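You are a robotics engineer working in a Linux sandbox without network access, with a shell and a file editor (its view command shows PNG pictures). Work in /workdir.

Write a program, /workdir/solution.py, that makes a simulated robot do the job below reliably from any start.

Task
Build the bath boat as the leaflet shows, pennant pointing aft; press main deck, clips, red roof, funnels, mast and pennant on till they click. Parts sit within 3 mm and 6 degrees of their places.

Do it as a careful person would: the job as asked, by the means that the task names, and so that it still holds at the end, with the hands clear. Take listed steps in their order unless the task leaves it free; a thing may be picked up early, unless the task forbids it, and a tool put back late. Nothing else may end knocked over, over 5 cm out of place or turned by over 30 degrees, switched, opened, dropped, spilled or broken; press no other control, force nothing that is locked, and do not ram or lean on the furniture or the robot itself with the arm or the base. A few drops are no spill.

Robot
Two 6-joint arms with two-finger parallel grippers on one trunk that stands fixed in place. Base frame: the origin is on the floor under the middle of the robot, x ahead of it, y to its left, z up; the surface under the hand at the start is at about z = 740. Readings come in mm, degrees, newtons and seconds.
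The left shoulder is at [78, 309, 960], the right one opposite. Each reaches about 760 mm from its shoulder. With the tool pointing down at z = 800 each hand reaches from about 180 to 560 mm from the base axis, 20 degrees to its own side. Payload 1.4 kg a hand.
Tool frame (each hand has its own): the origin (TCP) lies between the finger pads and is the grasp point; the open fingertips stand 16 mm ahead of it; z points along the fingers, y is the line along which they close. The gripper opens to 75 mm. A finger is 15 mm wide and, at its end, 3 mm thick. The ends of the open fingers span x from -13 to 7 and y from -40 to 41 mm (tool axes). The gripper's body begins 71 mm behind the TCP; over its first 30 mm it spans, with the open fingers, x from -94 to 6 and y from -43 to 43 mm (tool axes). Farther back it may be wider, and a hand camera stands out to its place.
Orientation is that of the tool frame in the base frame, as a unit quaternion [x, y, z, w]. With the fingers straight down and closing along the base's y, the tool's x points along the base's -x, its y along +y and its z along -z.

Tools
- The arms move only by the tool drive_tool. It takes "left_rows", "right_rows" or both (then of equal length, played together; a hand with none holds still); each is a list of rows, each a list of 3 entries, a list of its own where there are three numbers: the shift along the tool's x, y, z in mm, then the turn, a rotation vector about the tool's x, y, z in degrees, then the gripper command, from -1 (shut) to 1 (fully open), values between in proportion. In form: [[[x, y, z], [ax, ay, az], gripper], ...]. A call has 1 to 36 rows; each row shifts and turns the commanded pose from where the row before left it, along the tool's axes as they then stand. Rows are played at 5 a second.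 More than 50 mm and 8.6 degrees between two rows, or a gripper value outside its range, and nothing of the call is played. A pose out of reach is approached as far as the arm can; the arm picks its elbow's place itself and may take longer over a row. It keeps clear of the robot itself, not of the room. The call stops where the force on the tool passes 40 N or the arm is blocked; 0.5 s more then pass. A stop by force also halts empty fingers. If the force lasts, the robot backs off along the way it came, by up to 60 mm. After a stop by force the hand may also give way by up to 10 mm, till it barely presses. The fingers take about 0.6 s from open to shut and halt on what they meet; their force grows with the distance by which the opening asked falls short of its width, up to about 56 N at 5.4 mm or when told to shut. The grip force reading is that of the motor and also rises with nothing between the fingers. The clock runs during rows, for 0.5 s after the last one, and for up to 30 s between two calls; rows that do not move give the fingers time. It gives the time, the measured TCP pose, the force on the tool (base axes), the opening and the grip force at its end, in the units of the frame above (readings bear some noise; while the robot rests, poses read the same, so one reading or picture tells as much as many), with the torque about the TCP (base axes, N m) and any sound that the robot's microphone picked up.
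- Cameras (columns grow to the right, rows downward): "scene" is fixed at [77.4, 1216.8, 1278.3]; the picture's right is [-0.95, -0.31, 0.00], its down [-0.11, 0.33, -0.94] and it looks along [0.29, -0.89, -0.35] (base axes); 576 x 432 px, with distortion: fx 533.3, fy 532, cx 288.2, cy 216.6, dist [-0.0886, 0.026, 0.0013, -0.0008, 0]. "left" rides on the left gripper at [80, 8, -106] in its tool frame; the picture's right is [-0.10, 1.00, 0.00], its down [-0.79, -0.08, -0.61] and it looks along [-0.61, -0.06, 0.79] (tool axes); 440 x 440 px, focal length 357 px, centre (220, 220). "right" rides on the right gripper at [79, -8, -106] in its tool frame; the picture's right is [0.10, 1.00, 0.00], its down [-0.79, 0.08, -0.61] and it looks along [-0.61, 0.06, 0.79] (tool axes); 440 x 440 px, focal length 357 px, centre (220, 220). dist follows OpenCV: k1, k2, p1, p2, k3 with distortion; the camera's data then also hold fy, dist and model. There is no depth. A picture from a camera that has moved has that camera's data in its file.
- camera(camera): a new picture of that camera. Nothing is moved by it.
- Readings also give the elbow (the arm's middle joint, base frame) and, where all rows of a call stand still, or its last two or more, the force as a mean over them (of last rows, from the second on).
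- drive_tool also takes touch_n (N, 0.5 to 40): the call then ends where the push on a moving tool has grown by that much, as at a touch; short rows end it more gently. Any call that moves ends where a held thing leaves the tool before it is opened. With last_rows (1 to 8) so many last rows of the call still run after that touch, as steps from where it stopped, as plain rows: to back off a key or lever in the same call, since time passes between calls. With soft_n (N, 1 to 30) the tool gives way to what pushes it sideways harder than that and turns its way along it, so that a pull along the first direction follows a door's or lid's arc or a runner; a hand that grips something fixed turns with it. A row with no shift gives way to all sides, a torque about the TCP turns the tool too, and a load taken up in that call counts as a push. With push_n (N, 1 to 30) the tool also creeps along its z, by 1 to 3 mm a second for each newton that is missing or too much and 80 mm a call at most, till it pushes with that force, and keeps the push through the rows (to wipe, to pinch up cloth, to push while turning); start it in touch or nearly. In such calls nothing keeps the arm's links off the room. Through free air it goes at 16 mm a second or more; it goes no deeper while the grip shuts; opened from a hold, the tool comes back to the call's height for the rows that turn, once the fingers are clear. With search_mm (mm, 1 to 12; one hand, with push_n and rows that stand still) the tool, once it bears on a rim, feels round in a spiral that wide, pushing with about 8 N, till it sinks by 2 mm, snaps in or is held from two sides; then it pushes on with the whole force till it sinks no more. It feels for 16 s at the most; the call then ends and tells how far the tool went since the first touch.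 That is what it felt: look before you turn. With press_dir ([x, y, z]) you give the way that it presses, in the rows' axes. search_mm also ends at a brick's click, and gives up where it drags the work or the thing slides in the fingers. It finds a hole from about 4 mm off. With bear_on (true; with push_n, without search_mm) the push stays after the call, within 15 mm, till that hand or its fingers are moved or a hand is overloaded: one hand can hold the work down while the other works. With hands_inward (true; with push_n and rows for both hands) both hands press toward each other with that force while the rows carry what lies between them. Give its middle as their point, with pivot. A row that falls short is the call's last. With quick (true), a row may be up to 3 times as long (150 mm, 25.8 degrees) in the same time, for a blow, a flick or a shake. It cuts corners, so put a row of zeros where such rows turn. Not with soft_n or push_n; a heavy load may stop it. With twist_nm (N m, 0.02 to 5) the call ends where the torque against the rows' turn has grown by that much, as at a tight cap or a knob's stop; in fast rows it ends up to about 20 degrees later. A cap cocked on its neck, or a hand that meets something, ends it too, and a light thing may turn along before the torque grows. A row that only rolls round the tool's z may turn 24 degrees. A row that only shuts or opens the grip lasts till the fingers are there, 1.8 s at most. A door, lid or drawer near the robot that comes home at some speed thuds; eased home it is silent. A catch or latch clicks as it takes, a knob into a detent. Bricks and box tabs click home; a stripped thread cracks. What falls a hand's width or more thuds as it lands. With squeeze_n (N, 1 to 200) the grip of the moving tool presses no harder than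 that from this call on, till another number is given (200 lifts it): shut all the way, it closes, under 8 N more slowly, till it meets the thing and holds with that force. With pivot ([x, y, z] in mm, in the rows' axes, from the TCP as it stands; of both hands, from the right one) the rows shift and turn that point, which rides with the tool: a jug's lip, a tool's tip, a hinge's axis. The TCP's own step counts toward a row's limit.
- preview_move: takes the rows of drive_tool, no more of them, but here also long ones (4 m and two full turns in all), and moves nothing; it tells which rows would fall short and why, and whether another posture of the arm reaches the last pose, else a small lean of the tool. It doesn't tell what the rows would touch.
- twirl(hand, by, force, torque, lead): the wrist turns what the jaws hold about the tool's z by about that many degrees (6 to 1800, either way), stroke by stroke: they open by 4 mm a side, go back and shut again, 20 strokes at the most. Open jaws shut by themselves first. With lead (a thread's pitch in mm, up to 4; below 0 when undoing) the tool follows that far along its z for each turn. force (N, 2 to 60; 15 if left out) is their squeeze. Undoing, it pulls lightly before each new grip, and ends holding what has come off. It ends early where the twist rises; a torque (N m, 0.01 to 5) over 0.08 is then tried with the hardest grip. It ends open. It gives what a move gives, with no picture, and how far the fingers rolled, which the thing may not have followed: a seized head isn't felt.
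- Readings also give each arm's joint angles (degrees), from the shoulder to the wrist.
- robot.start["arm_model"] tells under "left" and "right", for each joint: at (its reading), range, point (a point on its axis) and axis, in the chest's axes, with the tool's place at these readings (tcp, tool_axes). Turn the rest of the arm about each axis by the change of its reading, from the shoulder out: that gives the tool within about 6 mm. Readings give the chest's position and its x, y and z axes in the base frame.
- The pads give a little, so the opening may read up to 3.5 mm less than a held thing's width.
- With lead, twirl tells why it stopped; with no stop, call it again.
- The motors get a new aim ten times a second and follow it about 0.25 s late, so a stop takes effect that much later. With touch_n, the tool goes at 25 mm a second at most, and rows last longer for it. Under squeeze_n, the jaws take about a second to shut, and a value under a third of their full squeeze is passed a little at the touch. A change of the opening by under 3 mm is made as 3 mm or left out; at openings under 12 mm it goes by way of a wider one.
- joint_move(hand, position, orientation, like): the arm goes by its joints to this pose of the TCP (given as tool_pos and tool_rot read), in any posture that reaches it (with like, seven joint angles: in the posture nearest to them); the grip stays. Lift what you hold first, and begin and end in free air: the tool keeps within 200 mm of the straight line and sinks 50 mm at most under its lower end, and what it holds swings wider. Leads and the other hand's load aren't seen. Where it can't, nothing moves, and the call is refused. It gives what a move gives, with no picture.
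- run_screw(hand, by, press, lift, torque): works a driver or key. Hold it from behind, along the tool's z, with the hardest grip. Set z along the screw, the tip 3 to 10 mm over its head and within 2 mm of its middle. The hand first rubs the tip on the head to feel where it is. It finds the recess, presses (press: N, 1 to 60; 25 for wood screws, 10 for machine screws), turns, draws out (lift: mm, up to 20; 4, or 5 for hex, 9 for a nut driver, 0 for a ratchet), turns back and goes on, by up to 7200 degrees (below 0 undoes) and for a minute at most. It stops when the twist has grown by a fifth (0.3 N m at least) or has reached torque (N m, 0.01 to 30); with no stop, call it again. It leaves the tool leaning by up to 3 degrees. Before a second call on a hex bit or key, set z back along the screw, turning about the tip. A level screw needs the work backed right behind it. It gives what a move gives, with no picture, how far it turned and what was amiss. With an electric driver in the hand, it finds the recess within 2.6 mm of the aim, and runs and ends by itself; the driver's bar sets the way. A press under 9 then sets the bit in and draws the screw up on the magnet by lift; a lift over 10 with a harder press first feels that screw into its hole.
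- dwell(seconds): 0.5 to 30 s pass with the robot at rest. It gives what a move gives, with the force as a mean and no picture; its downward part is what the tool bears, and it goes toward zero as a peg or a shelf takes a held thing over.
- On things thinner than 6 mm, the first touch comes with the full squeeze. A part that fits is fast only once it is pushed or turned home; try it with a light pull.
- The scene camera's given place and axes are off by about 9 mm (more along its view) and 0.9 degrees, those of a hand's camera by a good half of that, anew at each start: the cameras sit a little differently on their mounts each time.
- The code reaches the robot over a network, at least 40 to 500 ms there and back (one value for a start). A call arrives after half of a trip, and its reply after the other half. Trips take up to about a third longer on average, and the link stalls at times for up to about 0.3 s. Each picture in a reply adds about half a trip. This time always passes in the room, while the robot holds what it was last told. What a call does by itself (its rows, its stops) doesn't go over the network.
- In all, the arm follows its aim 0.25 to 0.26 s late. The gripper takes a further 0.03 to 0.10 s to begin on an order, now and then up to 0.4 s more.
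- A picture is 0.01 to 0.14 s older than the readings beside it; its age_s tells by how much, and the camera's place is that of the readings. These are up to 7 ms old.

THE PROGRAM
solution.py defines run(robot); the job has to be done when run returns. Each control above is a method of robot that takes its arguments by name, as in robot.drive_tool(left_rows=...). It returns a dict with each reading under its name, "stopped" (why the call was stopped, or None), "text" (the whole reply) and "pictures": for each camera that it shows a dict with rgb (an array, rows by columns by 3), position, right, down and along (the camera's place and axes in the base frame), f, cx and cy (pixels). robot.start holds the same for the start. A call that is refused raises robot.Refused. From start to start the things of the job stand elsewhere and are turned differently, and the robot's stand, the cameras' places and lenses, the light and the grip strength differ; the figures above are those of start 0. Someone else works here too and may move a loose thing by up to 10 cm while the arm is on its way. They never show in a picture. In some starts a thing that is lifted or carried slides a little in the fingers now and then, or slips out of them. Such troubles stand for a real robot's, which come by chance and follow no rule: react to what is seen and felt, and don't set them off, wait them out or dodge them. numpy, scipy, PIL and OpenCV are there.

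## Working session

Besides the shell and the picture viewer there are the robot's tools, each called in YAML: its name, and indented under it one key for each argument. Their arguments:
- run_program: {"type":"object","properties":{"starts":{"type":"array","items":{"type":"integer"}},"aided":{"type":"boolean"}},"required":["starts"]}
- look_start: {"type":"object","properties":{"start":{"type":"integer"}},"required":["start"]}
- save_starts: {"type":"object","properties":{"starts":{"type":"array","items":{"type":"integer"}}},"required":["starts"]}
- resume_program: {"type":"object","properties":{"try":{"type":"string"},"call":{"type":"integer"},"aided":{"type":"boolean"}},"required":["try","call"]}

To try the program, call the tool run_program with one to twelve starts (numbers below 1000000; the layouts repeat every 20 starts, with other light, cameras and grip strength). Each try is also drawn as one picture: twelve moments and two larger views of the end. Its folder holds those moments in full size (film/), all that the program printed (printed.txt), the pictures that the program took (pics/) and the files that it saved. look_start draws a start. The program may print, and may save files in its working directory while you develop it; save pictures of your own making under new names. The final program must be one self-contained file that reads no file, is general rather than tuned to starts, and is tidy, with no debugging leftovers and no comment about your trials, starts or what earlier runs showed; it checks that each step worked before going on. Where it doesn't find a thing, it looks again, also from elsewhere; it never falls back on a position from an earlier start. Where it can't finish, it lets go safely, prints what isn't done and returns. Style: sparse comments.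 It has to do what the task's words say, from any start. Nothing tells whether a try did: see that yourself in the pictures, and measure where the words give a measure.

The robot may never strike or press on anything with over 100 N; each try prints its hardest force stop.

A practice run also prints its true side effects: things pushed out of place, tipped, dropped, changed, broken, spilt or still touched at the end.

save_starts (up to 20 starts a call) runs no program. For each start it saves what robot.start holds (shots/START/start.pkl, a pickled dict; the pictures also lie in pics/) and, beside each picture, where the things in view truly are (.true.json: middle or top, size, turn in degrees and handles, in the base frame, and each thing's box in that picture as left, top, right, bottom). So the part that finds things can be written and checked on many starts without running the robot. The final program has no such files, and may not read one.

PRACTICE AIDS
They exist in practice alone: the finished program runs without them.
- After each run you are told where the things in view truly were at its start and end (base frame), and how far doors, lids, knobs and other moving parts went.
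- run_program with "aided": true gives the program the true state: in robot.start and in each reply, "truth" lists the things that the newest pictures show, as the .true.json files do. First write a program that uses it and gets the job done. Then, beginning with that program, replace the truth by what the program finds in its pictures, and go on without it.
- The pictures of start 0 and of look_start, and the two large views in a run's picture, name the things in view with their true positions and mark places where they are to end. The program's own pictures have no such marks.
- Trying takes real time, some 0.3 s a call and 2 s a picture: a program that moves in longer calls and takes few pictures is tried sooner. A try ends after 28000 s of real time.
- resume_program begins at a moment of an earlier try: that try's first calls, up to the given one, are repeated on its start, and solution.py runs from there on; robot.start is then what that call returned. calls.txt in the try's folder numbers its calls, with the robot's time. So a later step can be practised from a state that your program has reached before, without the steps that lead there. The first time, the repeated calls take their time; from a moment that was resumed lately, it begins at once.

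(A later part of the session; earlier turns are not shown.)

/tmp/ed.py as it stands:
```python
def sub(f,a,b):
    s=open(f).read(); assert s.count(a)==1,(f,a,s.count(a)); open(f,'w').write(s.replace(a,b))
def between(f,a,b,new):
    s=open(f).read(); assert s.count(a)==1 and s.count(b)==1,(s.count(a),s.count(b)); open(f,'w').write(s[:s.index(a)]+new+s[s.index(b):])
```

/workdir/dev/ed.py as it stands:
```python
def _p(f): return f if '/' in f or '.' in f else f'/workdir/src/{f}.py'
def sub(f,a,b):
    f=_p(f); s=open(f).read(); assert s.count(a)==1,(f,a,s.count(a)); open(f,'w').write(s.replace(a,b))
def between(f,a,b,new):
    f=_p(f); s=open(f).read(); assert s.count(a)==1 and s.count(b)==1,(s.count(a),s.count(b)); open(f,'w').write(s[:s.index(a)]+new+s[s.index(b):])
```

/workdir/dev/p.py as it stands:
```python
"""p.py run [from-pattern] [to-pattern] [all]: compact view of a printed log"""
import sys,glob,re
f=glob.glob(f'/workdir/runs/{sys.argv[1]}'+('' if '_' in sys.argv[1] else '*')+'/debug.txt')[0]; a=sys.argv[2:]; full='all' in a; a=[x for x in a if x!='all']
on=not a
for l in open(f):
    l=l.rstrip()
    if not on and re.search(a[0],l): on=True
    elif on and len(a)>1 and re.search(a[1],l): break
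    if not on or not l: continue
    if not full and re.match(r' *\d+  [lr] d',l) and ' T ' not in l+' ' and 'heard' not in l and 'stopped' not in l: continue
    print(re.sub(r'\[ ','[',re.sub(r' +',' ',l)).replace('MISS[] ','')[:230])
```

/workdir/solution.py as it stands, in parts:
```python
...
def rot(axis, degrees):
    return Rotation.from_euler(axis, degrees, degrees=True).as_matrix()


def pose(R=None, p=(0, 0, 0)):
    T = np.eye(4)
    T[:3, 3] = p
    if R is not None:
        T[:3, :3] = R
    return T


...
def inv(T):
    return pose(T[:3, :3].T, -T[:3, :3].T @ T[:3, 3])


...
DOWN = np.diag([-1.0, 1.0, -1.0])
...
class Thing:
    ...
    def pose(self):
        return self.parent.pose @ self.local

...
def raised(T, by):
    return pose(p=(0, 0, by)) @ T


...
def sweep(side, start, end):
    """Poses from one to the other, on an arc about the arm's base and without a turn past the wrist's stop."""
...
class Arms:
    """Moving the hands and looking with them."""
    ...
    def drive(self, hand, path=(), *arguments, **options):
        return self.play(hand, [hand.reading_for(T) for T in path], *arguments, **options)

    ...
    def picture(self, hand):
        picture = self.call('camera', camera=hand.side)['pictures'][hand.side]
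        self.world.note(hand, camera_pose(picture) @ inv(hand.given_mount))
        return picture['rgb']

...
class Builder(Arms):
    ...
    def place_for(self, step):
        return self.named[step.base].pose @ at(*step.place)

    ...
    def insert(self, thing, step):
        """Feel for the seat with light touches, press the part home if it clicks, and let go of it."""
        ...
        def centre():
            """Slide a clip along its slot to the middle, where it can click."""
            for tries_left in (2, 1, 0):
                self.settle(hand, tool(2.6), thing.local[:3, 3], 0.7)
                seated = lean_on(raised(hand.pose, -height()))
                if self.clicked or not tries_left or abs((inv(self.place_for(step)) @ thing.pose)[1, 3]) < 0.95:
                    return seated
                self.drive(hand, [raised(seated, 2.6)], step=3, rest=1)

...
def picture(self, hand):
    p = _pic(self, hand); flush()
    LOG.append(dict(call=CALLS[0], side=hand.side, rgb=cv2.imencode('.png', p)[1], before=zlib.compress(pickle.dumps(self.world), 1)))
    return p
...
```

```bash
cd /workdir; cat src/plan.py src/kin.py src/geo.py
```

```text
from world import *


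PALM = np.array([[-94, -65, -200], [10, 65, -54]])
LENS = np.array([[-22, -22, -28], [22, 22, 4]])


def raised(T, by):
    return pose(p=(0, 0, by)) @ T


def facing(heading, pitch):
    return rot('z', heading) @ rot('y', -pitch) @ DOWN


def box_gap(points, low, high):
    return np.maximum(np.subtract(low, points), np.subtract(points, high)).max(1)


def lowest(hand, T, opening=75, load=None):
    """Height of the lowest point of the gripper at pose T, and of its load."""
    corners = np.array([[5.1, 3, 16], [-2.7, 3, 16], [8, 4, 13], [-94, 24, -52], [10, 24, -54]]) + [0, opening / 2, 0]
    lens = apply(hand.mount, list(product(*LENS.T)))
    carried = [apply(load.local, load.shape.V)] if load else []
    return apply(T, np.vstack([corners, corners * [1, -1, 1], lens, *carried]))[:, 2].min()


def clearance(hand, T, points, opening, closed):
    """Least distance to the points and to the table, as the fingers at pose T close from one opening to another.

    What is far from the fingertips is known less well and counts as nearer."""
    floor = lowest(hand, T, opening)
    p = apply(inv(T), points[points[:, 2] > floor - 30])
    x, y, z = p[:, 0], np.abs(p[:, 1]), p[:, 2]
    far, outer = np.interp(z, FINGER[:, 0], FINGER[:, 2]), np.interp(z, FINGER[:, 0], FINGER[:, 4])
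    slant = np.interp(z, (-46, -30), (0.4, 0.74))
    fingers = np.max([z - 16, x - 8.5, (far - x) * slant, closed / 2 - y, (y - opening / 2 - outer) * 0.95], 0)
    gaps = np.min([fingers, box_gap(p, *PALM), box_gap(apply(inv(hand.mount), p), *LENS)], 0)
    return np.min(gaps - np.clip(0.07 * (norm(p - FINGERTIP) - 40), 0, 4), initial=floor - TRAY)


def obstacles(world, near, without=()):
    things = [t for t in world.known() if t not in without and not isinstance(t.parent, Hand)]
    points = np.vstack([world.stands] + [apply(t.pose, t.shape.skin) for t in things])
    return points[norm(points - near[:3, 3]) < 190]


def ceiling(world, way):
    """A height above all that stands near a way or might have been pushed onto it."""
    tops, spots = [TRAY + (50 if all(thing.trust for thing in world.things) else 90)], np.array(way)[:, :2, 3]
    for thing in world.known():
        if not isinstance(thing.parent, Hand) and norm(spots - thing.centre[:2]).min() < 170 + thing.shape.radius:
            tops.append(apply(thing.pose, thing.shape.V)[:, 2].max())
    return max(tops) + 12


def margin(hand, T):
    return posture(hand.side, hand.reading_for(T))[2]


def bearing(side, point):
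    x, y = np.subtract(point[:2], BASES[side][:2])
    return np.degrees(np.arctan2(y, x))


def sweep(side, start, end):
    """Poses from one to the other, on an arc about the arm's base and without a turn past the wrist's stop."""
    base = BASES[side]

    def polar(T):
        x, y, z = T[:3, 3] - base
        heading = bearing(side, T[:3, 3])
        R = rot('z', -heading) @ T[:3, :3] @ DOWN
        lean = Rotation.from_matrix(R @ rot('z', -yaw_of(R))).as_rotvec(degrees=True)
        return np.r_[np.hypot(x, y), z, heading, yaw_of(R), lean]

    def cartesian(q):
        R = Rotation.from_rotvec(q[4:], degrees=True).as_matrix() @ rot('z', q[3]) @ DOWN
        return at(*base, q[2]) @ pose(R, (q[0], 0, q[1]))

    a, b = polar(start), polar(end)
    n = int(max(norm(start[:3, 3] - end[:3, 3]) / 30, norm((b - a)[3:]) / 12)) + 1
    return [cartesian(a + (b - a) * k / n) for k in range(1, n + 1)]


def above(hand, T, height, load=None):
    """The pose, raised till hand and load are above a height and leaned about the fingertips as the arm needs."""
    tip, best = apply(T, FINGERTIP), (-np.inf, T)
    heading = rot('z', bearing(hand.side, tip))
    for lean in (0, 4, -4, 8, -8, 14, -14, 20, 28, 36, 45):
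        R = heading @ rot('y', -lean) @ heading.T
        leaned = pose(R, tip - R @ tip) @ T
        leaned = raised(leaned, max(height - lowest(hand, leaned, hand.opening if load else 75, load), 0))
        best = max(best, (margin(hand, leaned), leaned), key=lambda option: option[0])
        if best[0] > 4:
            break
    return best[1]


def route(world, hand, goal, load=None):
    """Straight up, over everything, and down to the goal."""
    way = [hand.pose, *sweep(hand.side, hand.pose, goal)]
    height = ceiling(world, way)
    path = [above(hand, T, height, load) for T in way]
    climb = [raised(hand.pose, 30)] if path[0][2, 3] > hand.pose[2, 3] + 40 else []
    return [*climb, *path, goal] if path[-1][2, 3] > goal[2, 3] + 3 else [*climb, *path[:-1], goal]


def viewpoint(world, hand, spot, distance, turn=0):
    """A pose from which a spot shows just below the fingers, or None."""
    for farther, pitch in product((0, 30, 60, 90), range(10, 50, 5)):
        R = facing(bearing(hand.side, spot) + turn, pitch)
        T = pose(R, spot - R @ apply(hand.mount, (distance + farther) * unit(np.array([0, -0.32, 1]))))
        if margin(hand, T) > 10 and lowest(hand, T) > ceiling(world, [T]):
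            return T
    return None


def next_try(sight, lags):
    """Where to feel for a seat next.

    A picture is least sure along the line of sight. A part that stopped lower than its seat's rim is
    taken to be that much nearer on this line; the tries spiral round the place that follows from it."""
    if not lags:
        return np.zeros(3)
    along, k = unit(sight * [1, 1, 0]), len(lags) - 1
    middle = np.clip(np.median(lags) * norm(sight[:2]) / abs(sight[2]), -2.5, 2.5) * (0.6 if k else 1)
    u, v, _ = np.sqrt(k) * rot('z', 137.5 * k + 42.5)[0]
    return (middle + 0.85 * u) * along + 0.5 * v * np.cross(UP, along)


def free_spot(world, thing):
    """A place on the bare table between the trays where a held part can stand."""
    hand, others = thing.parent, [t for t in world.known() if t is not thing]
    points = np.vstack([world.stands] + [apply(t.pose, t.shape.skin[::7]) for t in others])[:, :2]

    def merit(T):
        room = norm(points - apply(T, thing.shape.V[::9])[:, None, :2]).min()
        return min(room, 60) + 3 * min(margin(hand, T @ inv(thing.local)), 20)

    spots = product((300, 460, 490, 520), (-50, 0, 50, 100, 150), (-90, -70, -110, 90, 0, 180))
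    return max((at(x, y, TABLE - thing.shape.V[:, 2].min(), yaw) for x, y, yaw in spots), key=merit)


class Grasp:
    def __init__(self, hand, hold, width, spin, cost):
        self.hand, self.hold, self.width, self.spin, self.cost = hand, hold, width, spin, cost
        self.opening, self.reading = min(width + 14, 75) if width else 0, 0.0

    def resembles(self, other):
        return self.hand is other.hand and norm(untwist(inv(self.hold) @ other.hold)) < 12


def plan_grasp(world, hands, thing, grips, goal, spins=(0,), pressing=False, failed=()):
    """The best way for one of the hands to hold a thing both where it is and where it is to go."""
    riders = [other for other in world.known() if other.rests_on(thing)]
    others = obstacles(world, thing.pose, [thing]), obstacles(world, goal, riders)
    options = []
    for rank, (point, width, headings) in enumerate(grips):
        for heading, pitch, hand in product(headings, range(-5, 50, 5), hands):
            R = facing(heading, pitch)
            hold = pose(R, point - R @ (FINGERTIP if width else FINGER_END))
            room = posture(hand.side, thing.pose @ hold)[2]
            for spin in spins if room > 0 else ():
                T = goal @ at(yaw=spin) @ hold
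                least = min(room, posture(hand.side, T)[2])
                if least > 0:
                    cost = min(rank, 1) + 3 * (rank > 2) + abs(pitch - 8) / 15 + 75 / (least + 4)
                    cost += 2 * bool(spin) + abs(spin) / 60
                    cost += pressing * 4 * np.abs(give(hand.side, T, goal[:3, 3])[3:]).sum()
                    options.append(Grasp(hand, hold, width, spin, cost))
    best = None
    for grasp in sorted(options, key=lambda grasp: grasp.cost):
        if best and grasp.cost > best.cost:
            break
        hand, tools = grasp.hand, (thing.pose @ grasp.hold, goal @ at(yaw=grasp.spin) @ grasp.hold)
        if min(margin(hand, raised(T, by)) for T in tools for by in (0, 45)) < 5:
            continue
        if pressing and margin(hand, straining(hand.side, tools[1], goal[:3, 3], 30)) < 2:
            grasp.cost += 3
        grasp.gap = min(clearance(hand, raised(T, by), points, grasp.opening, grasp.width - 3) + 5 * (by > 0)
                        for T, points in zip(tools, others) for by in (0, 20))
        grasp.cost += 0.6 * max(6 - grasp.gap, 0) + 2 * sum(map(grasp.resembles, failed))
        if grasp.gap > 0.5 and (best is None or grasp.cost < best.cost):
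            best = grasp
    return best
from parts import *

UP = np.array([0.0, 0.0, 1.0])
DOWN = np.diag([-1.0, 1.0, -1.0])
BASES = {'left': np.array([60.0, 300.0, 960.0]), 'right': np.array([60.0, -300.0, 960.0])}
UPPER_ARM, FOREARM = 264.0, 252.3
JOINT_STIFFNESS = np.array([6.0, 7.0, 5.5, 0.2, 0.2, 0.17])  # N m per degree


def posture(side, T):
    """Axes of the six joints, points on them, and the least margin to a limit (degrees or mm)."""
    base = BASES[side]
    x, _, z = T[:3, :3].T
    wrist = apply(T, [-44, 0, -166.5])
    out = unit((wrist - base) * [1, 1, 0])
    across = np.array([-out[1], out[0], 0])
    link = unit(z - across * (across @ z))
    knuckle, shoulder = wrist - 73.8 * link, base + 20 * out
    span = norm(knuckle - shoulder)
    rise = np.arctan2(knuckle[2] - shoulder[2], (knuckle - shoulder) @ out)
    rise += np.arccos(np.clip((UPPER_ARM ** 2 + span ** 2 - FOREARM ** 2) / (2 * UPPER_ARM * span), -1, 1))
    elbow = shoulder + UPPER_ARM * (np.cos(rise) * out + np.sin(rise) * UP)
    fore = unit(knuckle - elbow)
    sway = (link @ out) * -UP + link[2] * out
    pitch = np.degrees(np.arctan2(fore @ -sway, fore @ link))
    roll = np.degrees(np.arctan2(np.cross(sway, x) @ z, sway @ x))
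    off_body = (apply(T, [[80, 0, -106], [0, 0, 0]])[:, ::2] - [[192, 878], [230, 870]]).max(1).min()
    margin = min(UPPER_ARM + FOREARM - span, span - 200, 88 - abs(pitch - 13.75), 118 - abs(roll),
                 70 - abs(np.degrees(np.arcsin(across @ z))), off_body)
    axes = np.array([UP, across, across, across, sway, z])
    return axes, np.array([base, shoulder, elbow, knuckle, wrist, wrist]), margin


def bent(T, axes, points, degrees):
    turns = Rotation.from_rotvec(axes * degrees[:, None], degrees=True).as_matrix()
    for R, point in zip(turns[::-1], points[::-1]):
        T = pose(R, point - R @ point) @ T
    return T


def give(side, T, point, force=-UP):
    """Degrees by which the joints yield when the hand exerts a force at a point."""
    axes, points, _ = posture(side, T)
    return np.cross(axes, point - points) @ force / 1000 / JOINT_STIFFNESS


def straining(side, T, point, force, share=0.7, sideways=np.zeros(3)):
    """The aim at which a hand that is held at T pushes down at a point; the wrist is given a share of its part."""
    axes, points, _ = posture(side, T)
    down = force * give(side, T, point) * np.repeat([1, share], 3)
    return bent(T, axes, points, down + give(side, T, point, sideways))
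from collections import namedtuple
from functools import cached_property
from itertools import product

import cv2
import numpy as np
from scipy.spatial.transform import Rotation


def rot(axis, degrees):
    return Rotation.from_euler(axis, degrees, degrees=True).as_matrix()


def pose(R=None, p=(0, 0, 0)):
    T = np.eye(4)
    T[:3, 3] = p
    if R is not None:
        T[:3, :3] = R
    return T


def at(x=0.0, y=0.0, z=0.0, yaw=0.0):
    return pose(rot('z', yaw), (x, y, z))


def inv(T):
    return pose(T[:3, :3].T, -T[:3, :3].T @ T[:3, 3])


def apply(T, points):
    return np.asarray(points, float) @ T[:3, :3].T + T[:3, 3]


def twist(v):
    """Pose from a shift (mm) and a rotation vector (degrees)."""
    return pose(Rotation.from_rotvec(v[3:], degrees=True).as_matrix(), v[:3])


def untwist(T):
    return np.r_[T[:3, 3], Rotation.from_matrix(T[:3, :3]).as_rotvec(degrees=True)]


def yaw_of(T):
    return np.degrees(np.arctan2(T[1, 0] - T[0, 1], T[0, 0] + T[1, 1]))


def tilt_of(T):
    return np.degrees(np.arccos(np.clip(T[2, 2], -1, 1)))


def wrap(angle, period=360.0):
    return (angle + period / 2) % period - period / 2


def norm(v):
    return np.linalg.norm(v, axis=-1)


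def unit(v):
    return v / np.maximum(norm(v), 1e-9)[..., None]


def loft(rings, colours, closed=False, bevel=0.0, place=None):
    """Solid through anticlockwise rings, listed from below; closed joins the last ring to the first."""
    n, m = len(rings[0]), len(rings)
    colours = [colours] * m if isinstance(colours, str) else colours
    faces = [([k * n + i, k * n + (i + 1) % n, (k + 1) % m * n + (i + 1) % n, (k + 1) % m * n + i], colours[k])
             for k in range(m if closed else m - 1) for i in range(n)]
    if not closed:
        faces += [(list(range(n))[::-1], colours[0]), (list(range((m - 1) * n, m * n)), colours[-1])]
    points = np.vstack(rings)
    return points if place is None else apply(place, points), faces, bevel


def level(outline, z):
    return np.c_[outline, np.full(len(outline), z)]


def rectangle(length, width, x=0.0, y=0.0):
    return np.array([[-1, -1], [1, -1], [1, 1], [-1, 1]]) * [length / 2, width / 2] + [x, y]


def box(length, width, z0, z1, colour, x=0.0, y=0.0, **more):
    return loft([level(rectangle(length, width, x, y), z) for z in (z0, z1)], colour, **more)


def lathe(profile, colours, x=0.0, y=0.0, sides=24, **more):
    a = np.arange(sides) * 2 * np.pi / sides
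    circle = np.c_[np.cos(a), np.sin(a)] / np.cos(np.pi / sides) ** 0.67
    return loft([level(circle * r + [x, y], z) for r, z in profile], colours, **more)


def adjoint(T):
    R = T[:3, :3]
    return np.block([[R, np.radians(np.cross(T[:3, 3], R.T).T)], [np.zeros((3, 3)), R]])
```

```bash
cd /workdir; cat dev/hook.py; cat dev/q.sh; python3 dev/p.py 032_start23 | head -120
```

```text
# ---- debug hooks (dev only)
import pickle, time as _time, traceback, os, sys, zlib
np.set_printoptions(precision=1, suppress=True, linewidth=200, sign=' ')
LOG = []; PUSH = []; NOTES = []
CALLS = [0]
_out = open('debug.txt', 'w')
def say(*a):
    print(*a, file=_out); _out.flush()
_print = print
def print(*a, **k):
    if 'file' in k: return _print(*a, **k)
    NOTES.append('%d %s' % (CALLS[0], ' '.join(map(str, a)))); say('!!!!!', CALLS[0], *a)
def _rel(b, hand):
    t = b.load(hand)
    st = getattr(b, 'dbg_step', None)
    if t and st and t.kind == st[1] and st[2] in b.named:
        T = inv(b.named[st[2]].pose @ at(*st[3])) @ t.pose
        if norm(T[:3, 3]) < 60:
            return 'rel %s' % np.r_[T[:3, 3], Rotation.from_matrix(T[:3, :3]).as_euler('zyx', degrees=True)[::-1]]
    return ''
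TRUTH = []
class _Robot:
    def __init__(s, r): s.r = r; s.start = r.start; s.Refused = r.Refused
    def __getattr__(s, k):
        f = getattr(s.r, k)
        def g(**kw):
            CALLS[0] += 1
            r = f(**kw)
            if r.get('truth') and k == 'camera': TRUTH.append((CALLS[0], r['truth']))
            if CALLS[0] == 3: say(list(r))
            if k == 'camera' and r.get('heard'): say(CALLS[0], 'heard at picture', r['heard'])
            if r.get('heard') and 'snap' not in r['heard']: NOTES.append('%d heard %s' % (CALLS[0], r['heard'][:60]))
            return r
        return g
_play, _look, _pic = Arms.play, Arms.look, Arms.picture
def play(self, hand, aims, grip=None, *a, **kw):
    p0 = hand.pose
    try:
        return _play(self, hand, aims, grip, *a, **kw)
    finally:
        r = self.reply; s = hand.side
        if hand in self.aims: PUSH.append((s, self.aims[hand], hand.read, r.get(s + '_mean force', r[s + '_contact_force']), r[s + '_wrist_torque'], CALLS[0]))
        say('%4d  %s d%s e%s F%s o%.1f %s %s %s %s' % (CALLS[0], s[0], (hand.pose[:3, 3] - p0[:3, 3]), (hand.read[:3, 3] - aims[-1][:3, 3]) if aims else '', np.array(r.get(s + '_mean force', r[s + '_contact_force'])).round().astype(int), r[s + '_opening'],
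          'T' if kw.get('touching') else '', _rel(self, hand), 'stopped:' + r['stopped'][:150] if r['stopped'] else '', {k: v for k, v in r.items() if not k.startswith(('left', 'right', 'chest', 'text', 'time_s', 'stopped', 'pictures', 'truth')) or 'reach' in k} or ''))
        if r['stopped']: NOTES.append('%d stop %s' % (CALLS[0], r['stopped'][:70]))
_log = open('log.pkl', 'wb')
def flush():
    if LOG and LOG[-1]: pickle.dump(LOG[-1], _log); _log.flush(); LOG[-1] = None
def picture(self, hand):
    p = _pic(self, hand); flush()
    LOG.append(dict(call=CALLS[0], side=hand.side, rgb=cv2.imencode('.png', p)[1], before=zlib.compress(pickle.dumps(self.world), 1)))
    return p
def look(self, hand, suspects=()):
    t0 = _time.process_time(); load = self.load(hand); l0 = load.local if load else None; w = self.world; n0 = len(LOG)
    lost = {t for t in w.things if not t.trust}; old = {t: t.pose for t in w.known()}
    v = _look(self, hand, suspects)
    LOG[-1].update(things={t.key: (t.kind, t.pose) for t in w.known()}, C=hand.pose @ hand.mount, mount=hand.mount, opening=hand.opening, seen={t.key: f.score for t, f in v.seen.items()}, missed=[t.key for t in v.missed],
                   step=getattr(self, 'dbg_step', None) and tuple(self.dbg_step), read=hand.read, held=[t.key for t in w.things if t.parent is hand], warmth=np.median(hand.warmth), suspects=[t.key for t in suspects])
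    slip = untwist(inv(at(*FINGERTIP)) @ load.local @ inv(l0) @ at(*FINGERTIP)) if load and load.parent is hand else None
    moved = ['%s%s' % (t.key, (t.pose - old[t])[:3, 3]) for t in v.seen if t in old and t.parent is TABLE_TOP and norm((t.pose - old[t])[:3, 3]) > 8]
    found = [t.key for t in lost if t.trust]; st = getattr(self, 'dbg_step', None)
    own = ['own%s' % untwist(inv(at(*st[3])) @ t.local) for t in suspects if t.placed and st]
    say('%4d LOOK#%d%s %s %s MISS%s %s %s %s %s %s %.1fs' % (CALLS[0], len(LOG) - 1, '+' * (len(LOG) - n0 - 1), hand.side[0], ' '.join('%s:%d' % (t.key.split()[0][:5], f.score * 100) for t, f in v.seen.items()), [t.key for t in v.missed],
        'slip%s' % slip if slip is not None and norm(slip) > 0.8 else '', _rel(self, hand), 'FOUND%s' % found if found else '', 'MOVED%s' % moved if moved else '', ' '.join(own), _time.process_time() - t0))
    if slip is not None and norm(slip) > 3: NOTES.append('%d slip %s %s' % (CALLS[0], load.kind, slip))
    if moved and CALLS[0] > 45: NOTES.append('%d moved %s' % (CALLS[0], moved))
    return v
Arms.play, Arms.look, Arms.picture = play, look, picture
_fit = Builder.fit_part
def fit_part(self, step, *a, **kw):
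    if step[0] == STOP_AT: raise KeyboardInterrupt
    self.dbg_step = step
    pickle.dump({k: v for k, v in self.__dict__.items() if k != 'robot' and k != 'reply'} | {'reply': {k: v for k, v in self.reply.items() if k != 'pictures'}}, open('ck_%d.pkl' % CALLS[0], 'wb'))
    say('=====', step[0], 'call', CALLS[0], 't', self.reply['time_s'])
    r = _fit(self, step, *a, **kw)
    if step[0] in self.named:
        e = untwist(inv(at(*step[3])) @ self.named[step[0]].local)
        say('   PLACED', step[0], e, 'click', self.clicked, 'hull', self.world.hull.pose[:3, 3], round(yaw_of(self.world.hull.pose), 1))
        if norm(e[:3]) > 2.4: NOTES.append('%d off %s %s' % (CALLS[0], step[0], e))
    return r
Builder.fit_part = fit_part
_plan = plan_grasp
def plan_grasp(world, hands, thing, *a, **kw):
    t0 = _time.process_time(); g = _plan(world, hands, thing, *a, **kw)
    if g: say('   grasp', thing.key, g.hand.side, 'yaw', round(yaw_of((thing.pose @ g.hold)[:3, :3] @ DOWN)), 'pitch', round(180 - tilt_of(g.hold)), 'spin', g.spin, 'at', apply(g.hold, FINGERTIP), 'gap %.1f cost %.1f' % (g.gap, g.cost), 'thing', thing.pose[:3, 3], round(yaw_of(thing.pose), 1), 'tilt %.0f' % tilt_of(thing.pose), '%.1fs' % (_time.process_time() - t0))
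    else: say('   grasp NONE', thing.key, thing.pose[:3, 3])
    return g
def run(robot):
    b = Builder.__new__(Builder) if RESUME else Builder(_Robot(robot)); b.robot = _Robot(robot); t0 = _time.time()
    try:
        if RESUME:
            b.__dict__.update(pickle.load(open(RESUME, 'rb'))); CALLS[0] = int(RESUME.split('_')[-1][:-4])
            b.note(robot.start if 'left_tool_rot' in robot.start else b.reply)
            experiment(b) if 'experiment' in globals() else b.assemble()
        else:
            b.build()
    except KeyboardInterrupt:
        pass
    except Exception:
        print(traceback.format_exc()[-700:])
    flush(); pickle.dump(PUSH, open('push.pkl', 'wb')); pickle.dump(TRUTH, open('truth.pkl', 'wb'))
    _print('\n'.join(n[:140] if 'File' not in n else n for n in NOTES[:16])); _print('named', len(b.named), 'calls', CALLS[0], 'looks', len(LOG), 'real %.0f' % (_time.time() - t0), 'cpu %.0f' % _time.process_time())
#!/bin/bash
# q.sh RUN from to : contact rows, own poses and troubles only
python3 /workdir/dev/p.py "$1" "$2" "$3" $4 | sed -E 's/LOOK#([0-9]+)\+? ([lr]) .* (slip|rel|own)/LOOK#\1 \2 \3/' | grep -vE 'rel \[[-0-9. ]+ [-0-9.]+ [2-9][0-9]\.' | grep -E ' T( |$)|rel|own|grasp|PLACED|SKIP|!!!|heard|stopped|=====' | cut -c1-165
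===== starboard clip call 196 t 246.8
 grasp clip 5 left yaw 0 pitch 10 spin 0 at [0. 0. 10.] gap 1.2 cost 5.1 thing [523. 389.5 746.8] -89.7 tilt 0 0.7s
 199 LOOK#0 l cabin:77 clip:91 0.2s
 202 LOOK#1 l cabin:79 clip:87 0.2s
 206 LOOK#2 l clip:83 cabin:83 0.2s
 208 LOOK#3 r hull:62 deck:71 sun:77 green:69 0.7s
 210 LOOK#4 r hull:66 deck:69 funne:89 green:49 funne:85 crown:92 0.7s
 212 r d[-1.1 0.3 -7.2] e[-1.2 0.2 7.1] F[-2 -2 16] o0.0 T
 214 LOOK#5 l clip:90 hull:88 deck:81 wheel:82 clip:86 rel [-1.4 0.8 43.1 0. 0.3 -0.2] 0.4s
 216 LOOK#6 l clip:84 hull:87 deck:77 wheel:77 clip:86 rel [0.6 -2.1 15. 0.5 -0.3 0.3] 0.4s
 220 l d[1.1 0.5 -6.7] e[1.2 0.6 1.3] F[0 0 1] o25.2 T rel [-0.4 -1.7 3.8 0.4 -0.2 0.4]
 222 l d[-0.7 -0. -1.7] e[-0.7 0. 4.8] F[-2 1 14] o25.2 T rel [-0.5 -0.7 1.8 0.2 -0.2 0.3]
 223 LOOK#7 l clip:87 hull:85 deck:77 wheel:73 clip:88 rel [0.3 1.1 2.4 0.6 -0.3 -0.1] 0.4s
 229 l d[-0.3 0.3 -1.3] e[-0.3 0.3 4.4] F[-2 1 22] o25.2 T rel [-0.3 0.1 1.4 -0.3 0.1 -0.1]
 230 LOOK#8 l clip:83 hull:85 deck:78 wheel:75 clip:87 rel [0.4 1. 2.4 -0. -0.1 -0.2] 0.4s
!!!!! 232 Trouble: the left hand is held up
===== starboard clip call 233 t 292.2
 235 LOOK#9 r hull:72 deck:73 sun:79 green:67 0.6s
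 237 LOOK#10 r hull:72 deck:70 funne:92 green:64 funne:92 crown:92 0.6s
 240 r d[-0.8 0.6 -6.4] e[-0.9 0.1 6.9] F[1 0 17] o0.0 T
 242 LOOK#11 l clip:92 hull:87 deck:82 wheel:70 clip:85 rel [-0.7 0.4 43.3 0.1 0.4 0.1] 0.4s
 244 LOOK#12 l clip:84 hull:89 deck:76 wheel:72 clip:87 rel [-0.5 -1.8 14.6 0.1 -0. -0.1] 0.4s
 247 l d[0.5 0.3 -9.1] e[0.5 0.3 -0.7] F[0 0 1] o25.2 T rel [-0.6 -2.2 1.8 0.1 -0. -0. ]
 249 l d[-0.1 0.3 -1.4] e[-0.1 0.3 3.5] F[-2 1 15] o25.2 T rel [-0.5 -0.7 0.5 -0.1 0.1 -0. ]
 250 LOOK#13 l clip:79 hull:86 deck:77 wheel:76 clip:87 rel [0.3 0.9 1.3 0.2 0. -0.5] 0.4s
 251 l d[-0.5 0.3 -0.1] e[2.8 -3. 4.2] F[1 -1 14] o25.2 T rel [0. 0.4 1.2 0.2 0.1 -0.5]
 252 l d[-0.1 0.3 -1. ] e[3.1 -3.4 4.4] F[-2 1 17] o25.2 T rel [-0.3 0.3 0.2 0.2 0.1 -0.4] {'heard': 'snap'}
 253 l d[0.7 -0.6 0.8] e[0.8 -0.7 -0.3] F[-3 0 0] o25.2 T rel [0.4 1. 1. 0.3 -0.1 -0.4]
 254 l d[-0. 0. 0.1] e F[-1 1 0] o39.1 T
 257 LOOK#14 l hull:84 deck:78 wheel:83 clip:86 clip:85 0.4s
 PLACED starboard clip [0.1 0.3 0.5 0. 0. -0.1] click True hull [365. 45. 740.5] -88.6
```

```bash
cd /workdir; for r in 030_start18 030_start19 030_start20 030_start21 030_start22 030_start23 030_start36 030_start52; do echo "## $r"; awk '/===== (port|starboard) clip/{p=1} /===== cabin/{p=0} p' runs/$r/debug.txt | sed -E 's/LOOK#([0-9]+)\+? ([lr]) .* (slip|rel|own)/LOOK#\1 \2 \3/' | grep -E '=====|rel \[ *[-0-9.]+ +[-0-9.]+ +-?[0-4]\.|PLACED|!!!' | grep -E 'LOOK|=====|snap|pop|PLACED|!!!' | sed -E 's/ +/ /g; s/d\[[^]]*\] e\[[^]]*\]//' | cut -c1-110; done
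```

```text
## 030_start18
===== port clip call 158 t 215.1
 188 LOOK#57 l rel [-0. 0.2 1.8 0.8 -0.4 0.4] 1.6s
 194 l  F[ 1 0 25] o25.0 T rel [-2.3 -3.9 -3.3 0.2 0.4 0.2] {'heard': 'snap'}
 PLACED port clip [-0.1 -1.7 0.9 -8.3 0.4 0.6] click True hull [ 361.1 47.6 741.1] -89.8
===== starboard clip call 206 t 287.2
 234 LOOK#68 l rel [ 0. 0.5 1.4 0.1 0. -0.2] 0.5s
 235 l  F[ 0 0 18] o25.0 T rel [-0.2 -0.2 0.2 0.1 0.1 0. ] {'heard': 'snap'}
 PLACED starboard clip [-0.1 0.4 0.6 0.1 -0. 0.2] click True hull [ 361.3 48.1 741.1] -89.1
## 030_start19
===== port clip call 153 t 208.3
 182 LOOK#59 l rel [ 0.1 0.5 1.4 0.8 -0.3 0.6] 1.1s
 185 l  F[ 1 0 17] o25.0 T rel [-0.9 0.7 -0.8 1.2 -0.1 0.6] {'heard': 'snap'}
 PLACED port clip [ 0. 0.2 0.3 0. -0.1 0.3] click True hull [ 356.6 44.2 740.4] -90.0
===== starboard clip call 190 t 255.2
 220 LOOK#68 l rel [ 0.2 0.1 2.1 -1. 0.4 -0.7] 0.6s
 PLACED starboard clip [-0.2 0. 1.3 0.1 0. -0.5] click True hull [ 357.2 44.8 740.4] -90.0
## 030_start20
===== port clip call 150 t 258.8
 178 LOOK#56 l rel [ 0.1 0.8 1.3 0.6 -0.3 0.1] 0.9s
 181 l  F[ 2 -1 19] o24.6 T rel [-0.5 0.4 -0.7 1.1 -0.3 0.1] {'heard': 'snap'}
 PLACED port clip [ 0.1 0.3 0.4 -0.1 -0. 0.1] click True hull [ 365.8 47.4 740.6] -89.8
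===== starboard clip call 186 t 315.8
 214 LOOK#65 l rel [ 0.1 0.4 1.9 -0.4 0.4 -0.1] 0.7s
 PLACED starboard clip [-0.1 -0.2 1.5 -0. 0.2 0.6] click True hull [ 366.1 47.9 740.7] -89.9
## 030_start21
===== port clip call 158 t 260.3
 187 LOOK#59 l rel [ 0. 0.7 1.4 1. -0.2 0.2] 0.6s
 192 l  F[ 0 -1 22] o25.1 T rel [-1.9 -0.3 -2.2 0.6 0.3 0.3] {'heard': 'snap'}
 PLACED port clip [-0. 0.3 0.5 -0.1 -0. 0.1] click True hull [ 361.4 47.5 740.4] -89.4
===== starboard clip call 197 t 322.1
 232 LOOK#68 l rel [ 0.1 0.2 1.8 -0.6 0.5 0.1] 0.4s
 235 l  F[-1 0 22] o25.1 T rel [-0.9 -1.1 0.3 -0.6 0.8 -0.1] {'heard': 'snap'}
 PLACED starboard clip [-0.1 0.4 0.5 -0. -0. -0.1] click True hull [ 361.6 48. 740.5] -89.3
## 030_start22
===== port clip call 146 t 197.4
 174 LOOK#56 l rel [ 0.3 0.9 0.9 0.6 -0.2 0.5] 1.3s
 177 l  F[ 2 -1 19] o24.7 T rel [-0.3 -0.9 -0.9 0.3 -0.3 0.4] {'heard': 'snap'}
 PLACED port clip [ 0.2 0.3 0.4 -0.1 -0. 0.2] click True hull [ 360.9 47.2 740.6] -89.1
===== starboard clip call 182 t 243.7
 216 LOOK#65 l rel [ 0.2 -0.2 2.3 -0.5 0.3 0.3] 0.5s
 222 l  F[-1 0 27] o25.1 T rel [-2. -4.8 -2.7 -1.4 0.5 0.2] {'heard': 'snap'}
 PLACED starboard clip [ 0.1 0.3 0.6 0.1 -0. 0.1] click True hull [ 361.1 46.4 740.6] -89.2
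## 030_start23
===== port clip call 146 t 184.3
 181 LOOK#56 l rel [ 0.2 0.7 1.1 1. -0.2 0.3] 1.3s
 184 l  F[ 0 0 17] o24.8 T rel [-0.8 -0.1 -1.2 1. 0. 0.3] {'heard': 'snap'}
 PLACED port clip [ 0.1 -2.1 1.3 -8.6 -0. -0. ] click True hull [ 365.5 44.5 740.5] -89.4
===== starboard clip call 196 t 246.8
 229 LOOK#67 l rel [ 0.3 0.9 1.4 -0.2 0. 0. ] 0.4s
 237 l  F[-1 -1 28] o24.8 T rel [-3.8 -3.6 -4.4 -0.8 0.6 0.2] {'heard': 'snap'}
 238 l  F[-2 1 12] o24.8 T rel [-0.5 0.4 1. -0.2 -0.1 0.1] {'heard': 'pop'}
 PLACED starboard clip [ 0.2 0.8 1.3 -0.1 0. 0.1] click True hull [ 365.3 44.1 740.5] -89.1
## 030_start36
===== port clip call 172 t 209.3
 206 LOOK#64 l rel [ 0.2 0.2 1.7 0.7 -0.4 0.3] 1.3s
 210 l  F[ 0 0 24] o25.0 T rel [-0.3 -0.5 -1.1 0.6 -0.2 0.2] {'heard': 'snap'}
 PLACED port clip [ 0.1 0.1 0.2 -0.2 -0. 0.2] click True hull [ 365.2 50.5 739.9] -90.3
===== starboard clip call 216 t 258.9
 257 LOOK#75 l rel [ 0.2 -0.1 2. -1.1 0.4 -0.3] 0.5s
 261 l  F[-1 1 25] o25.0 T rel [ 0.5 -0.9 0.4 -0.8 0.4 -0.6] {'heard': 'snap'}
 PLACED starboard clip [ 0.2 0.3 0.4 -0.1 0.2 -0.3] click True hull [ 364.3 50.2 740. ] -90.4
## 030_start52
===== port clip call 149 t 242.0
 183 LOOK#56 l rel [ 0.1 0.7 1.5 1. -0.2 0.2] 1.5s
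 189 l  F[ 0 0 25] o25.0 T rel [-1. -0. -1.9 1.1 -0.2 0.3] {'heard': 'snap'}
 PLACED port clip [ 0.2 0.3 0.4 -0. -0. 0.2] click True hull [ 361.9 44.4 740.5] -88.8
===== starboard clip call 194 t 308.4
 229 LOOK#65 l rel [ 0.1 0.3 1.6 -0.8 0.7 -0.3] 0.6s
 231 l  F[-3 2 20] o25.0 T rel [-0.3 0.1 0.1 -1. 0.4 -0.1] {'heard': 'snap'}
 PLACED starboard clip [-0.1 0.5 0.7 -0.2 -0. 0. ] click True hull [ 361.6 43.9 740.5] -88.6
```

```bash
cd /workdir; cat dev/mk.py; python3 - <<'E'
import sys; sys.path.insert(0,'/workdir/dev')
from ed import *
sub('job',"""                if self.clicked or not tries_left or abs((inv(self.place_for(step)) @ thing.pose)[1, 3]) < 0.95:
                    return seated
                self.drive(hand, [raised(seated, 2.6)], step=3, rest=1)""","""                if self.clicked or not tries_left or -0.6 < (inv(self.place_for(step)) @ thing.pose)[1, 3] < 1.3:
                    return seated
                self.drive(hand, [raised(seated, 4)], step=3, rest=1)""")
E
python3 dev/mk.py final; cat >> solution.py <<'E'


def run(robot):
    b = Arms(robot); hand = b.world.hands['right']
    for p, R in (((600, -150, 960), rot('z', 15) @ rot('y', -55) @ DOWN), ((675, -105, 945), rot('z', 10) @ rot('y', -55) @ DOWN)):
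        b.drive(hand, sweep('right', hand.pose, pose(R, p)))
    b.picture(hand)
    b.drive(hand, sweep('right', hand.pose, pose(rot('z', 25) @ rot('y', -55) @ DOWN, (600, -20, 945))))
    b.picture(hand)
E
```

```text
"""mk.py [final] [stop=name] [resume=path] [exp=file] : builds ../solution.py"""
import sys,re
a=dict(x.split('=',1) if '=' in x else (x,1) for x in sys.argv[1:])
mods=['geo','vis','parts','kin','world','plan','job']
out=''
for m in mods:
    s=open(f'/workdir/src/{m}.py').read()
    s=re.sub(r'^from (%s) import \*\n'%'|'.join(mods),'',s,flags=re.M).strip('\n')
    out+=s+'\n\n\n'
out=out.rstrip('\n')+'\n'
if 'final' not in a:
    out+=f"\nSTOP_AT={a.get('stop')!r}\nRESUME={a.get('resume')!r}\nSAVE_WORLD={'save' in a}\n"+open('/workdir/dev/hook.py').read()
    out+='''
import sys as _sys, types as _types
_m = _types.ModuleType('solmod'); _m.__dict__.update(globals()); _sys.modules['solmod'] = _m
for _c in [v for v in list(globals().values()) if isinstance(v, type) and v.__module__ == Builder.__module__]: _c.__module__ = 'solmod'
Frame.__reduce__ = lambda s: 'TABLE_TOP'
Thing.__getstate__ = lambda s: {k: v for k, v in s.__dict__.items() if k != 'shape'}
Thing.__setstate__ = lambda s, d: s.__dict__.update(d, shape=SHAPES[d['kind']])
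'''
    if 'exp' in a: out+=open(a['exp']).read()
open('/workdir/solution.py','w').write(out)
compile(out,'solution.py','exec')
```

run_program:
  starts: [1,7,12,18]
  aided: true

```text
start 1: the program ran to its end; ended at 7 s after 5 calls; force stops 0; side effects: none; picture: runs/033_start1/film.png
truly, at the start (base frame, mm): boat hull middle [532.0, 59.0, 762.0], turned -88.0 degrees; ballast weight middle [423.0, 450.0, 755.0], turned -90.0 degrees; clockwork motor middle [423.0, 365.0, 757.0], turned -90.0 degrees; paddle wheel middle [450.0, 272.0, 775.0], turned -90.0 degrees; saloon cabin middle [500.0, 450.0, 760.0], turned -90.0 degrees; sun deck middle [645.0, -170.0, 757.0], turned -90.0 degrees; wheelhouse middle [645.0, -265.0, 758.0], turned -90.0 degrees; life ring middle [570.0, -340.0, 749.0], turned -90.0 degrees; funnel crown middle [495.0, -150.0, 752.0], turned -90.0 degrees; funnel crown middle [495.0, -210.0, 752.0], turned -90.0 degrees; blue sailor middle [423.0, -330.0, 767.0], turned -90.0 degrees; green sailor middle [423.0, -160.0, 767.0], turned -90.0 degrees; orange sailor middle [423.0, -245.0, 767.0], turned -90.0 degrees; boat deck middle [627.0, 363.0, 755.0], turned -90.0 degrees; axle clip middle [530.0, 385.0, 756.0], turned -90.0 degrees; axle clip middle [530.0, 325.0, 756.0], turned -90.0 degrees
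truly, at the end (base frame, mm): boat hull middle [532.0, 59.0, 762.0], turned -88.0 degrees; ballast weight middle [423.0, 450.0, 755.0], turned -90.0 degrees; clockwork motor middle [423.0, 365.0, 757.0], turned -90.0 degrees; paddle wheel middle [450.0, 272.0, 775.0], turned -90.0 degrees; saloon cabin middle [500.0, 450.0, 760.0], turned -90.0 degrees; sun deck middle [645.0, -170.0, 757.0], turned -90.0 degrees; wheelhouse middle [645.0, -265.0, 758.0], turned -90.0 degrees; life ring middle [570.0, -340.0, 749.0], turned -90.0 degrees; funnel crown middle [495.0, -150.0, 752.0], turned -90.0 degrees; funnel crown middle [495.0, -210.0, 752.0], turned -90.0 degrees; blue sailor middle [423.0, -330.0, 767.0], turned -90.0 degrees; green sailor middle [423.0, -160.0, 767.0], turned -90.0 degrees; orange sailor middle [423.0, -245.0, 767.0], turned -90.0 degrees; boat deck middle [627.0, 363.0, 755.0], turned -90.0 degrees; axle clip middle [530.0, 385.0, 756.0], turned -90.0 degrees; axle clip middle [530.0, 325.0, 756.0], turned -90.0 degrees

start 7: the program ran to its end; ended at 8 s after 5 calls; force stops 0; side effects: none; picture: runs/033_start7/film.png
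truly, at the start (base frame, mm): boat hull middle [527.0, 59.0, 762.0], turned -89.0 degrees; ballast weight middle [429.0, 446.0, 755.0], turned -91.0 degrees; clockwork motor middle [427.0, 361.0, 757.0], turned -91.0 degrees; paddle wheel middle [453.0, 268.0, 775.0], turned -91.0 degrees; saloon cabin middle [506.0, 444.0, 760.0], turned -91.0 degrees; sun deck middle [641.0, -178.0, 757.0], turned -91.0 degrees; wheelhouse middle [639.0, -273.0, 758.0], turned -91.0 degrees; life ring middle [563.0, -347.0, 749.0], turned -91.0 degrees; funnel crown middle [491.0, -156.0, 752.0], turned -91.0 degrees; funnel crown middle [490.0, -216.0, 752.0], turned -91.0 degrees; blue sailor middle [416.0, -335.0, 767.0], turned -91.0 degrees; green sailor middle [419.0, -164.0, 767.0], turned -91.0 degrees; orange sailor middle [418.0, -250.0, 767.0], turned -91.0 degrees; boat deck middle [632.0, 356.0, 755.0], turned -91.0 degrees; axle clip middle [535.0, 379.0, 756.0], turned -91.0 degrees; axle clip middle [534.0, 319.0, 756.0], turned -91.0 degrees
truly, at the end (base frame, mm): boat hull middle [527.0, 59.0, 762.0], turned -89.0 degrees; ballast weight middle [429.0, 446.0, 755.0], turned -91.0 degrees; clockwork motor middle [427.0, 361.0, 757.0], turned -91.0 degrees; paddle wheel middle [453.0, 268.0, 775.0], turned -91.0 degrees; saloon cabin middle [506.0, 444.0, 760.0], turned -91.0 degrees; sun deck middle [641.0, -178.0, 757.0], turned -91.0 degrees; wheelhouse middle [639.0, -273.0, 758.0], turned -91.0 degrees; life ring middle [563.0, -347.0, 749.0], turned -91.0 degrees; funnel crown middle [491.0, -156.0, 752.0], turned -91.0 degrees; funnel crown middle [490.0, -216.0, 752.0], turned -91.0 degrees; blue sailor middle [416.0, -335.0, 767.0], turned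 -91.0 degrees; green sailor middle [419.0, -164.0, 767.0], turned -91.0 degrees; orange sailor middle [418.0, -250.0, 767.0], turned -91.0 degrees; boat deck middle [632.0, 356.0, 755.0], turned -91.0 degrees; axle clip middle [535.0, 379.0, 756.0], turned -91.0 degrees; axle clip middle [534.0, 319.0, 756.0], turned -91.0 degrees

start 12: the program ran to its end; ended at 7 s after 5 calls; force stops 0; side effects: none; picture: runs/033_start12/film.png
truly, at the start (base frame, mm): boat hull middle [555.0, 63.0, 762.0], turned -97.0 degrees; ballast weight middle [415.0, 449.0, 755.0], turned -89.0 degrees; clockwork motor middle [416.0, 364.0, 757.0], turned -89.0 degrees; paddle wheel middle [445.0, 272.0, 775.0], turned -89.0 degrees; saloon cabin middle [492.0, 450.0, 760.0], turned -89.0 degrees; sun deck middle [647.0, -167.0, 757.0], turned -89.0 degrees; wheelhouse middle [648.0, -262.0, 758.0], turned -89.0 degrees; life ring middle [575.0, -339.0, 749.0], turned -89.0 degrees; funnel crown middle [497.0, -150.0, 752.0], turned -89.0 degrees; funnel crown middle [498.0, -210.0, 752.0], turned -89.0 degrees; green sailor middle [425.0, -161.0, 767.0], turned -89.0 degrees; orange sailor middle [426.0, -246.0, 767.0], turned -89.0 degrees; boat deck middle [620.0, 366.0, 755.0], turned -89.0 degrees; axle clip middle [523.0, 386.0, 756.0], turned -89.0 degrees; axle clip middle [524.0, 326.0, 756.0], turned -89.0 degrees; wheelhouse roof middle [650.0, -337.0, 751.0], turned -89.0 degrees
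truly, at the end (base frame, mm): boat hull middle [555.0, 63.0, 762.0], turned -97.0 degrees; ballast weight middle [415.0, 449.0, 755.0], turned -89.0 degrees; clockwork motor middle [416.0, 364.0, 757.0], turned -89.0 degrees; paddle wheel middle [445.0, 272.0, 775.0], turned -89.0 degrees; saloon cabin middle [492.0, 450.0, 760.0], turned -89.0 degrees; sun deck middle [647.0, -167.0, 757.0], turned -89.0 degrees; wheelhouse middle [648.0, -262.0, 758.0], turned -89.0 degrees; funnel crown middle [497.0, -150.0, 752.0], turned -89.0 degrees; funnel crown middle [498.0, -210.0, 752.0], turned -89.0 degrees; green sailor middle [425.0, -161.0, 767.0], turned -89.0 degrees; orange sailor middle [426.0, -246.0, 767.0], turned -89.0 degrees; boat deck middle [620.0, 366.0, 755.0], turned -89.0 degrees; axle clip middle [523.0, 386.0, 756.0], turned -89.0 degrees; axle clip middle [524.0, 326.0, 756.0], turned -89.0 degrees; wheelhouse roof middle [650.0, -337.0, 751.0], turned -89.0 degrees; funnel middle [572.0, -149.0, 778.0], turned -89.0 degrees

start 18: the program ran to its end; ended at 7 s after 5 calls; force stops 0; side effects: none; picture: runs/033_start18/film.png
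truly, at the start (base frame, mm): boat hull middle [514.0, 57.0, 762.0], turned -86.0 degrees; ballast weight middle [438.0, 450.0, 755.0], turned -91.0 degrees; clockwork motor middle [437.0, 365.0, 757.0], turned -91.0 degrees; paddle wheel middle [463.0, 272.0, 775.0], turned -91.0 degrees; saloon cabin middle [515.0, 449.0, 760.0], turned -91.0 degrees; sun deck middle [653.0, -173.0, 757.0], turned -91.0 degrees; wheelhouse middle [652.0, -268.0, 758.0], turned -91.0 degrees; life ring middle [577.0, -342.0, 749.0], turned -91.0 degrees; funnel crown middle [504.0, -151.0, 752.0], turned -91.0 degrees; funnel crown middle [503.0, -211.0, 752.0], turned -91.0 degrees; blue sailor middle [429.0, -331.0, 767.0], turned -91.0 degrees; orange sailor middle [430.0, -246.0, 767.0], turned -91.0 degrees; boat deck middle [641.0, 361.0, 755.0], turned -91.0 degrees; axle clip middle [544.0, 383.0, 756.0], turned -91.0 degrees; axle clip middle [544.0, 323.0, 756.0], turned -91.0 degrees; wheelhouse roof middle [652.0, -343.0, 751.0], turned -91.0 degrees
truly, at the end (base frame, mm): boat hull middle [514.0, 57.0, 762.0], turned -86.0 degrees; ballast weight middle [438.0, 450.0, 755.0], turned -91.0 degrees; clockwork motor middle [437.0, 365.0, 757.0], turned -91.0 degrees; paddle wheel middle [463.0, 272.0, 775.0], turned -91.0 degrees; saloon cabin middle [515.0, 449.0, 760.0], turned -91.0 degrees; sun deck middle [653.0, -173.0, 757.0], turned -91.0 degrees; wheelhouse middle [652.0, -268.0, 758.0], turned -91.0 degrees; life ring middle [577.0, -342.0, 749.0], turned -91.0 degrees; funnel crown middle [504.0, -151.0, 752.0], turned -91.0 degrees; funnel crown middle [503.0, -211.0, 752.0], turned -91.0 degrees; blue sailor middle [429.0, -331.0, 767.0], turned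 -91.0 degrees; orange sailor middle [430.0, -246.0, 767.0], turned -91.0 degrees; boat deck middle [641.0, 361.0, 755.0], turned -91.0 degrees; axle clip middle [544.0, 383.0, 756.0], turned -91.0 degrees; axle clip middle [544.0, 323.0, 756.0], turned -91.0 degrees; wheelhouse roof middle [652.0, -343.0, 751.0], turned -91.0 degrees
```

```bash
cd /workdir; ls runs/033_start1/pics; python3 - <<'E'
import cv2,glob,numpy as np
rows=[]
for s in (1,7,12,18):
    fs=sorted(f for f in glob.glob(f'runs/033_start{s}/pics/*right*.png') if not f.split('/')[-1].startswith('000'))
    rows.append(np.vstack([cv2.imread(f)[::-1,::-1] for f in fs]))
cv2.imwrite('/tmp/m.png',np.hstack(rows))
E
```

```text
000_left.json
000_left.png
000_right.json
000_right.png
000_scene.json
000_scene.png
004_right.json
004_right.png
006_right.json
006_right.png
```

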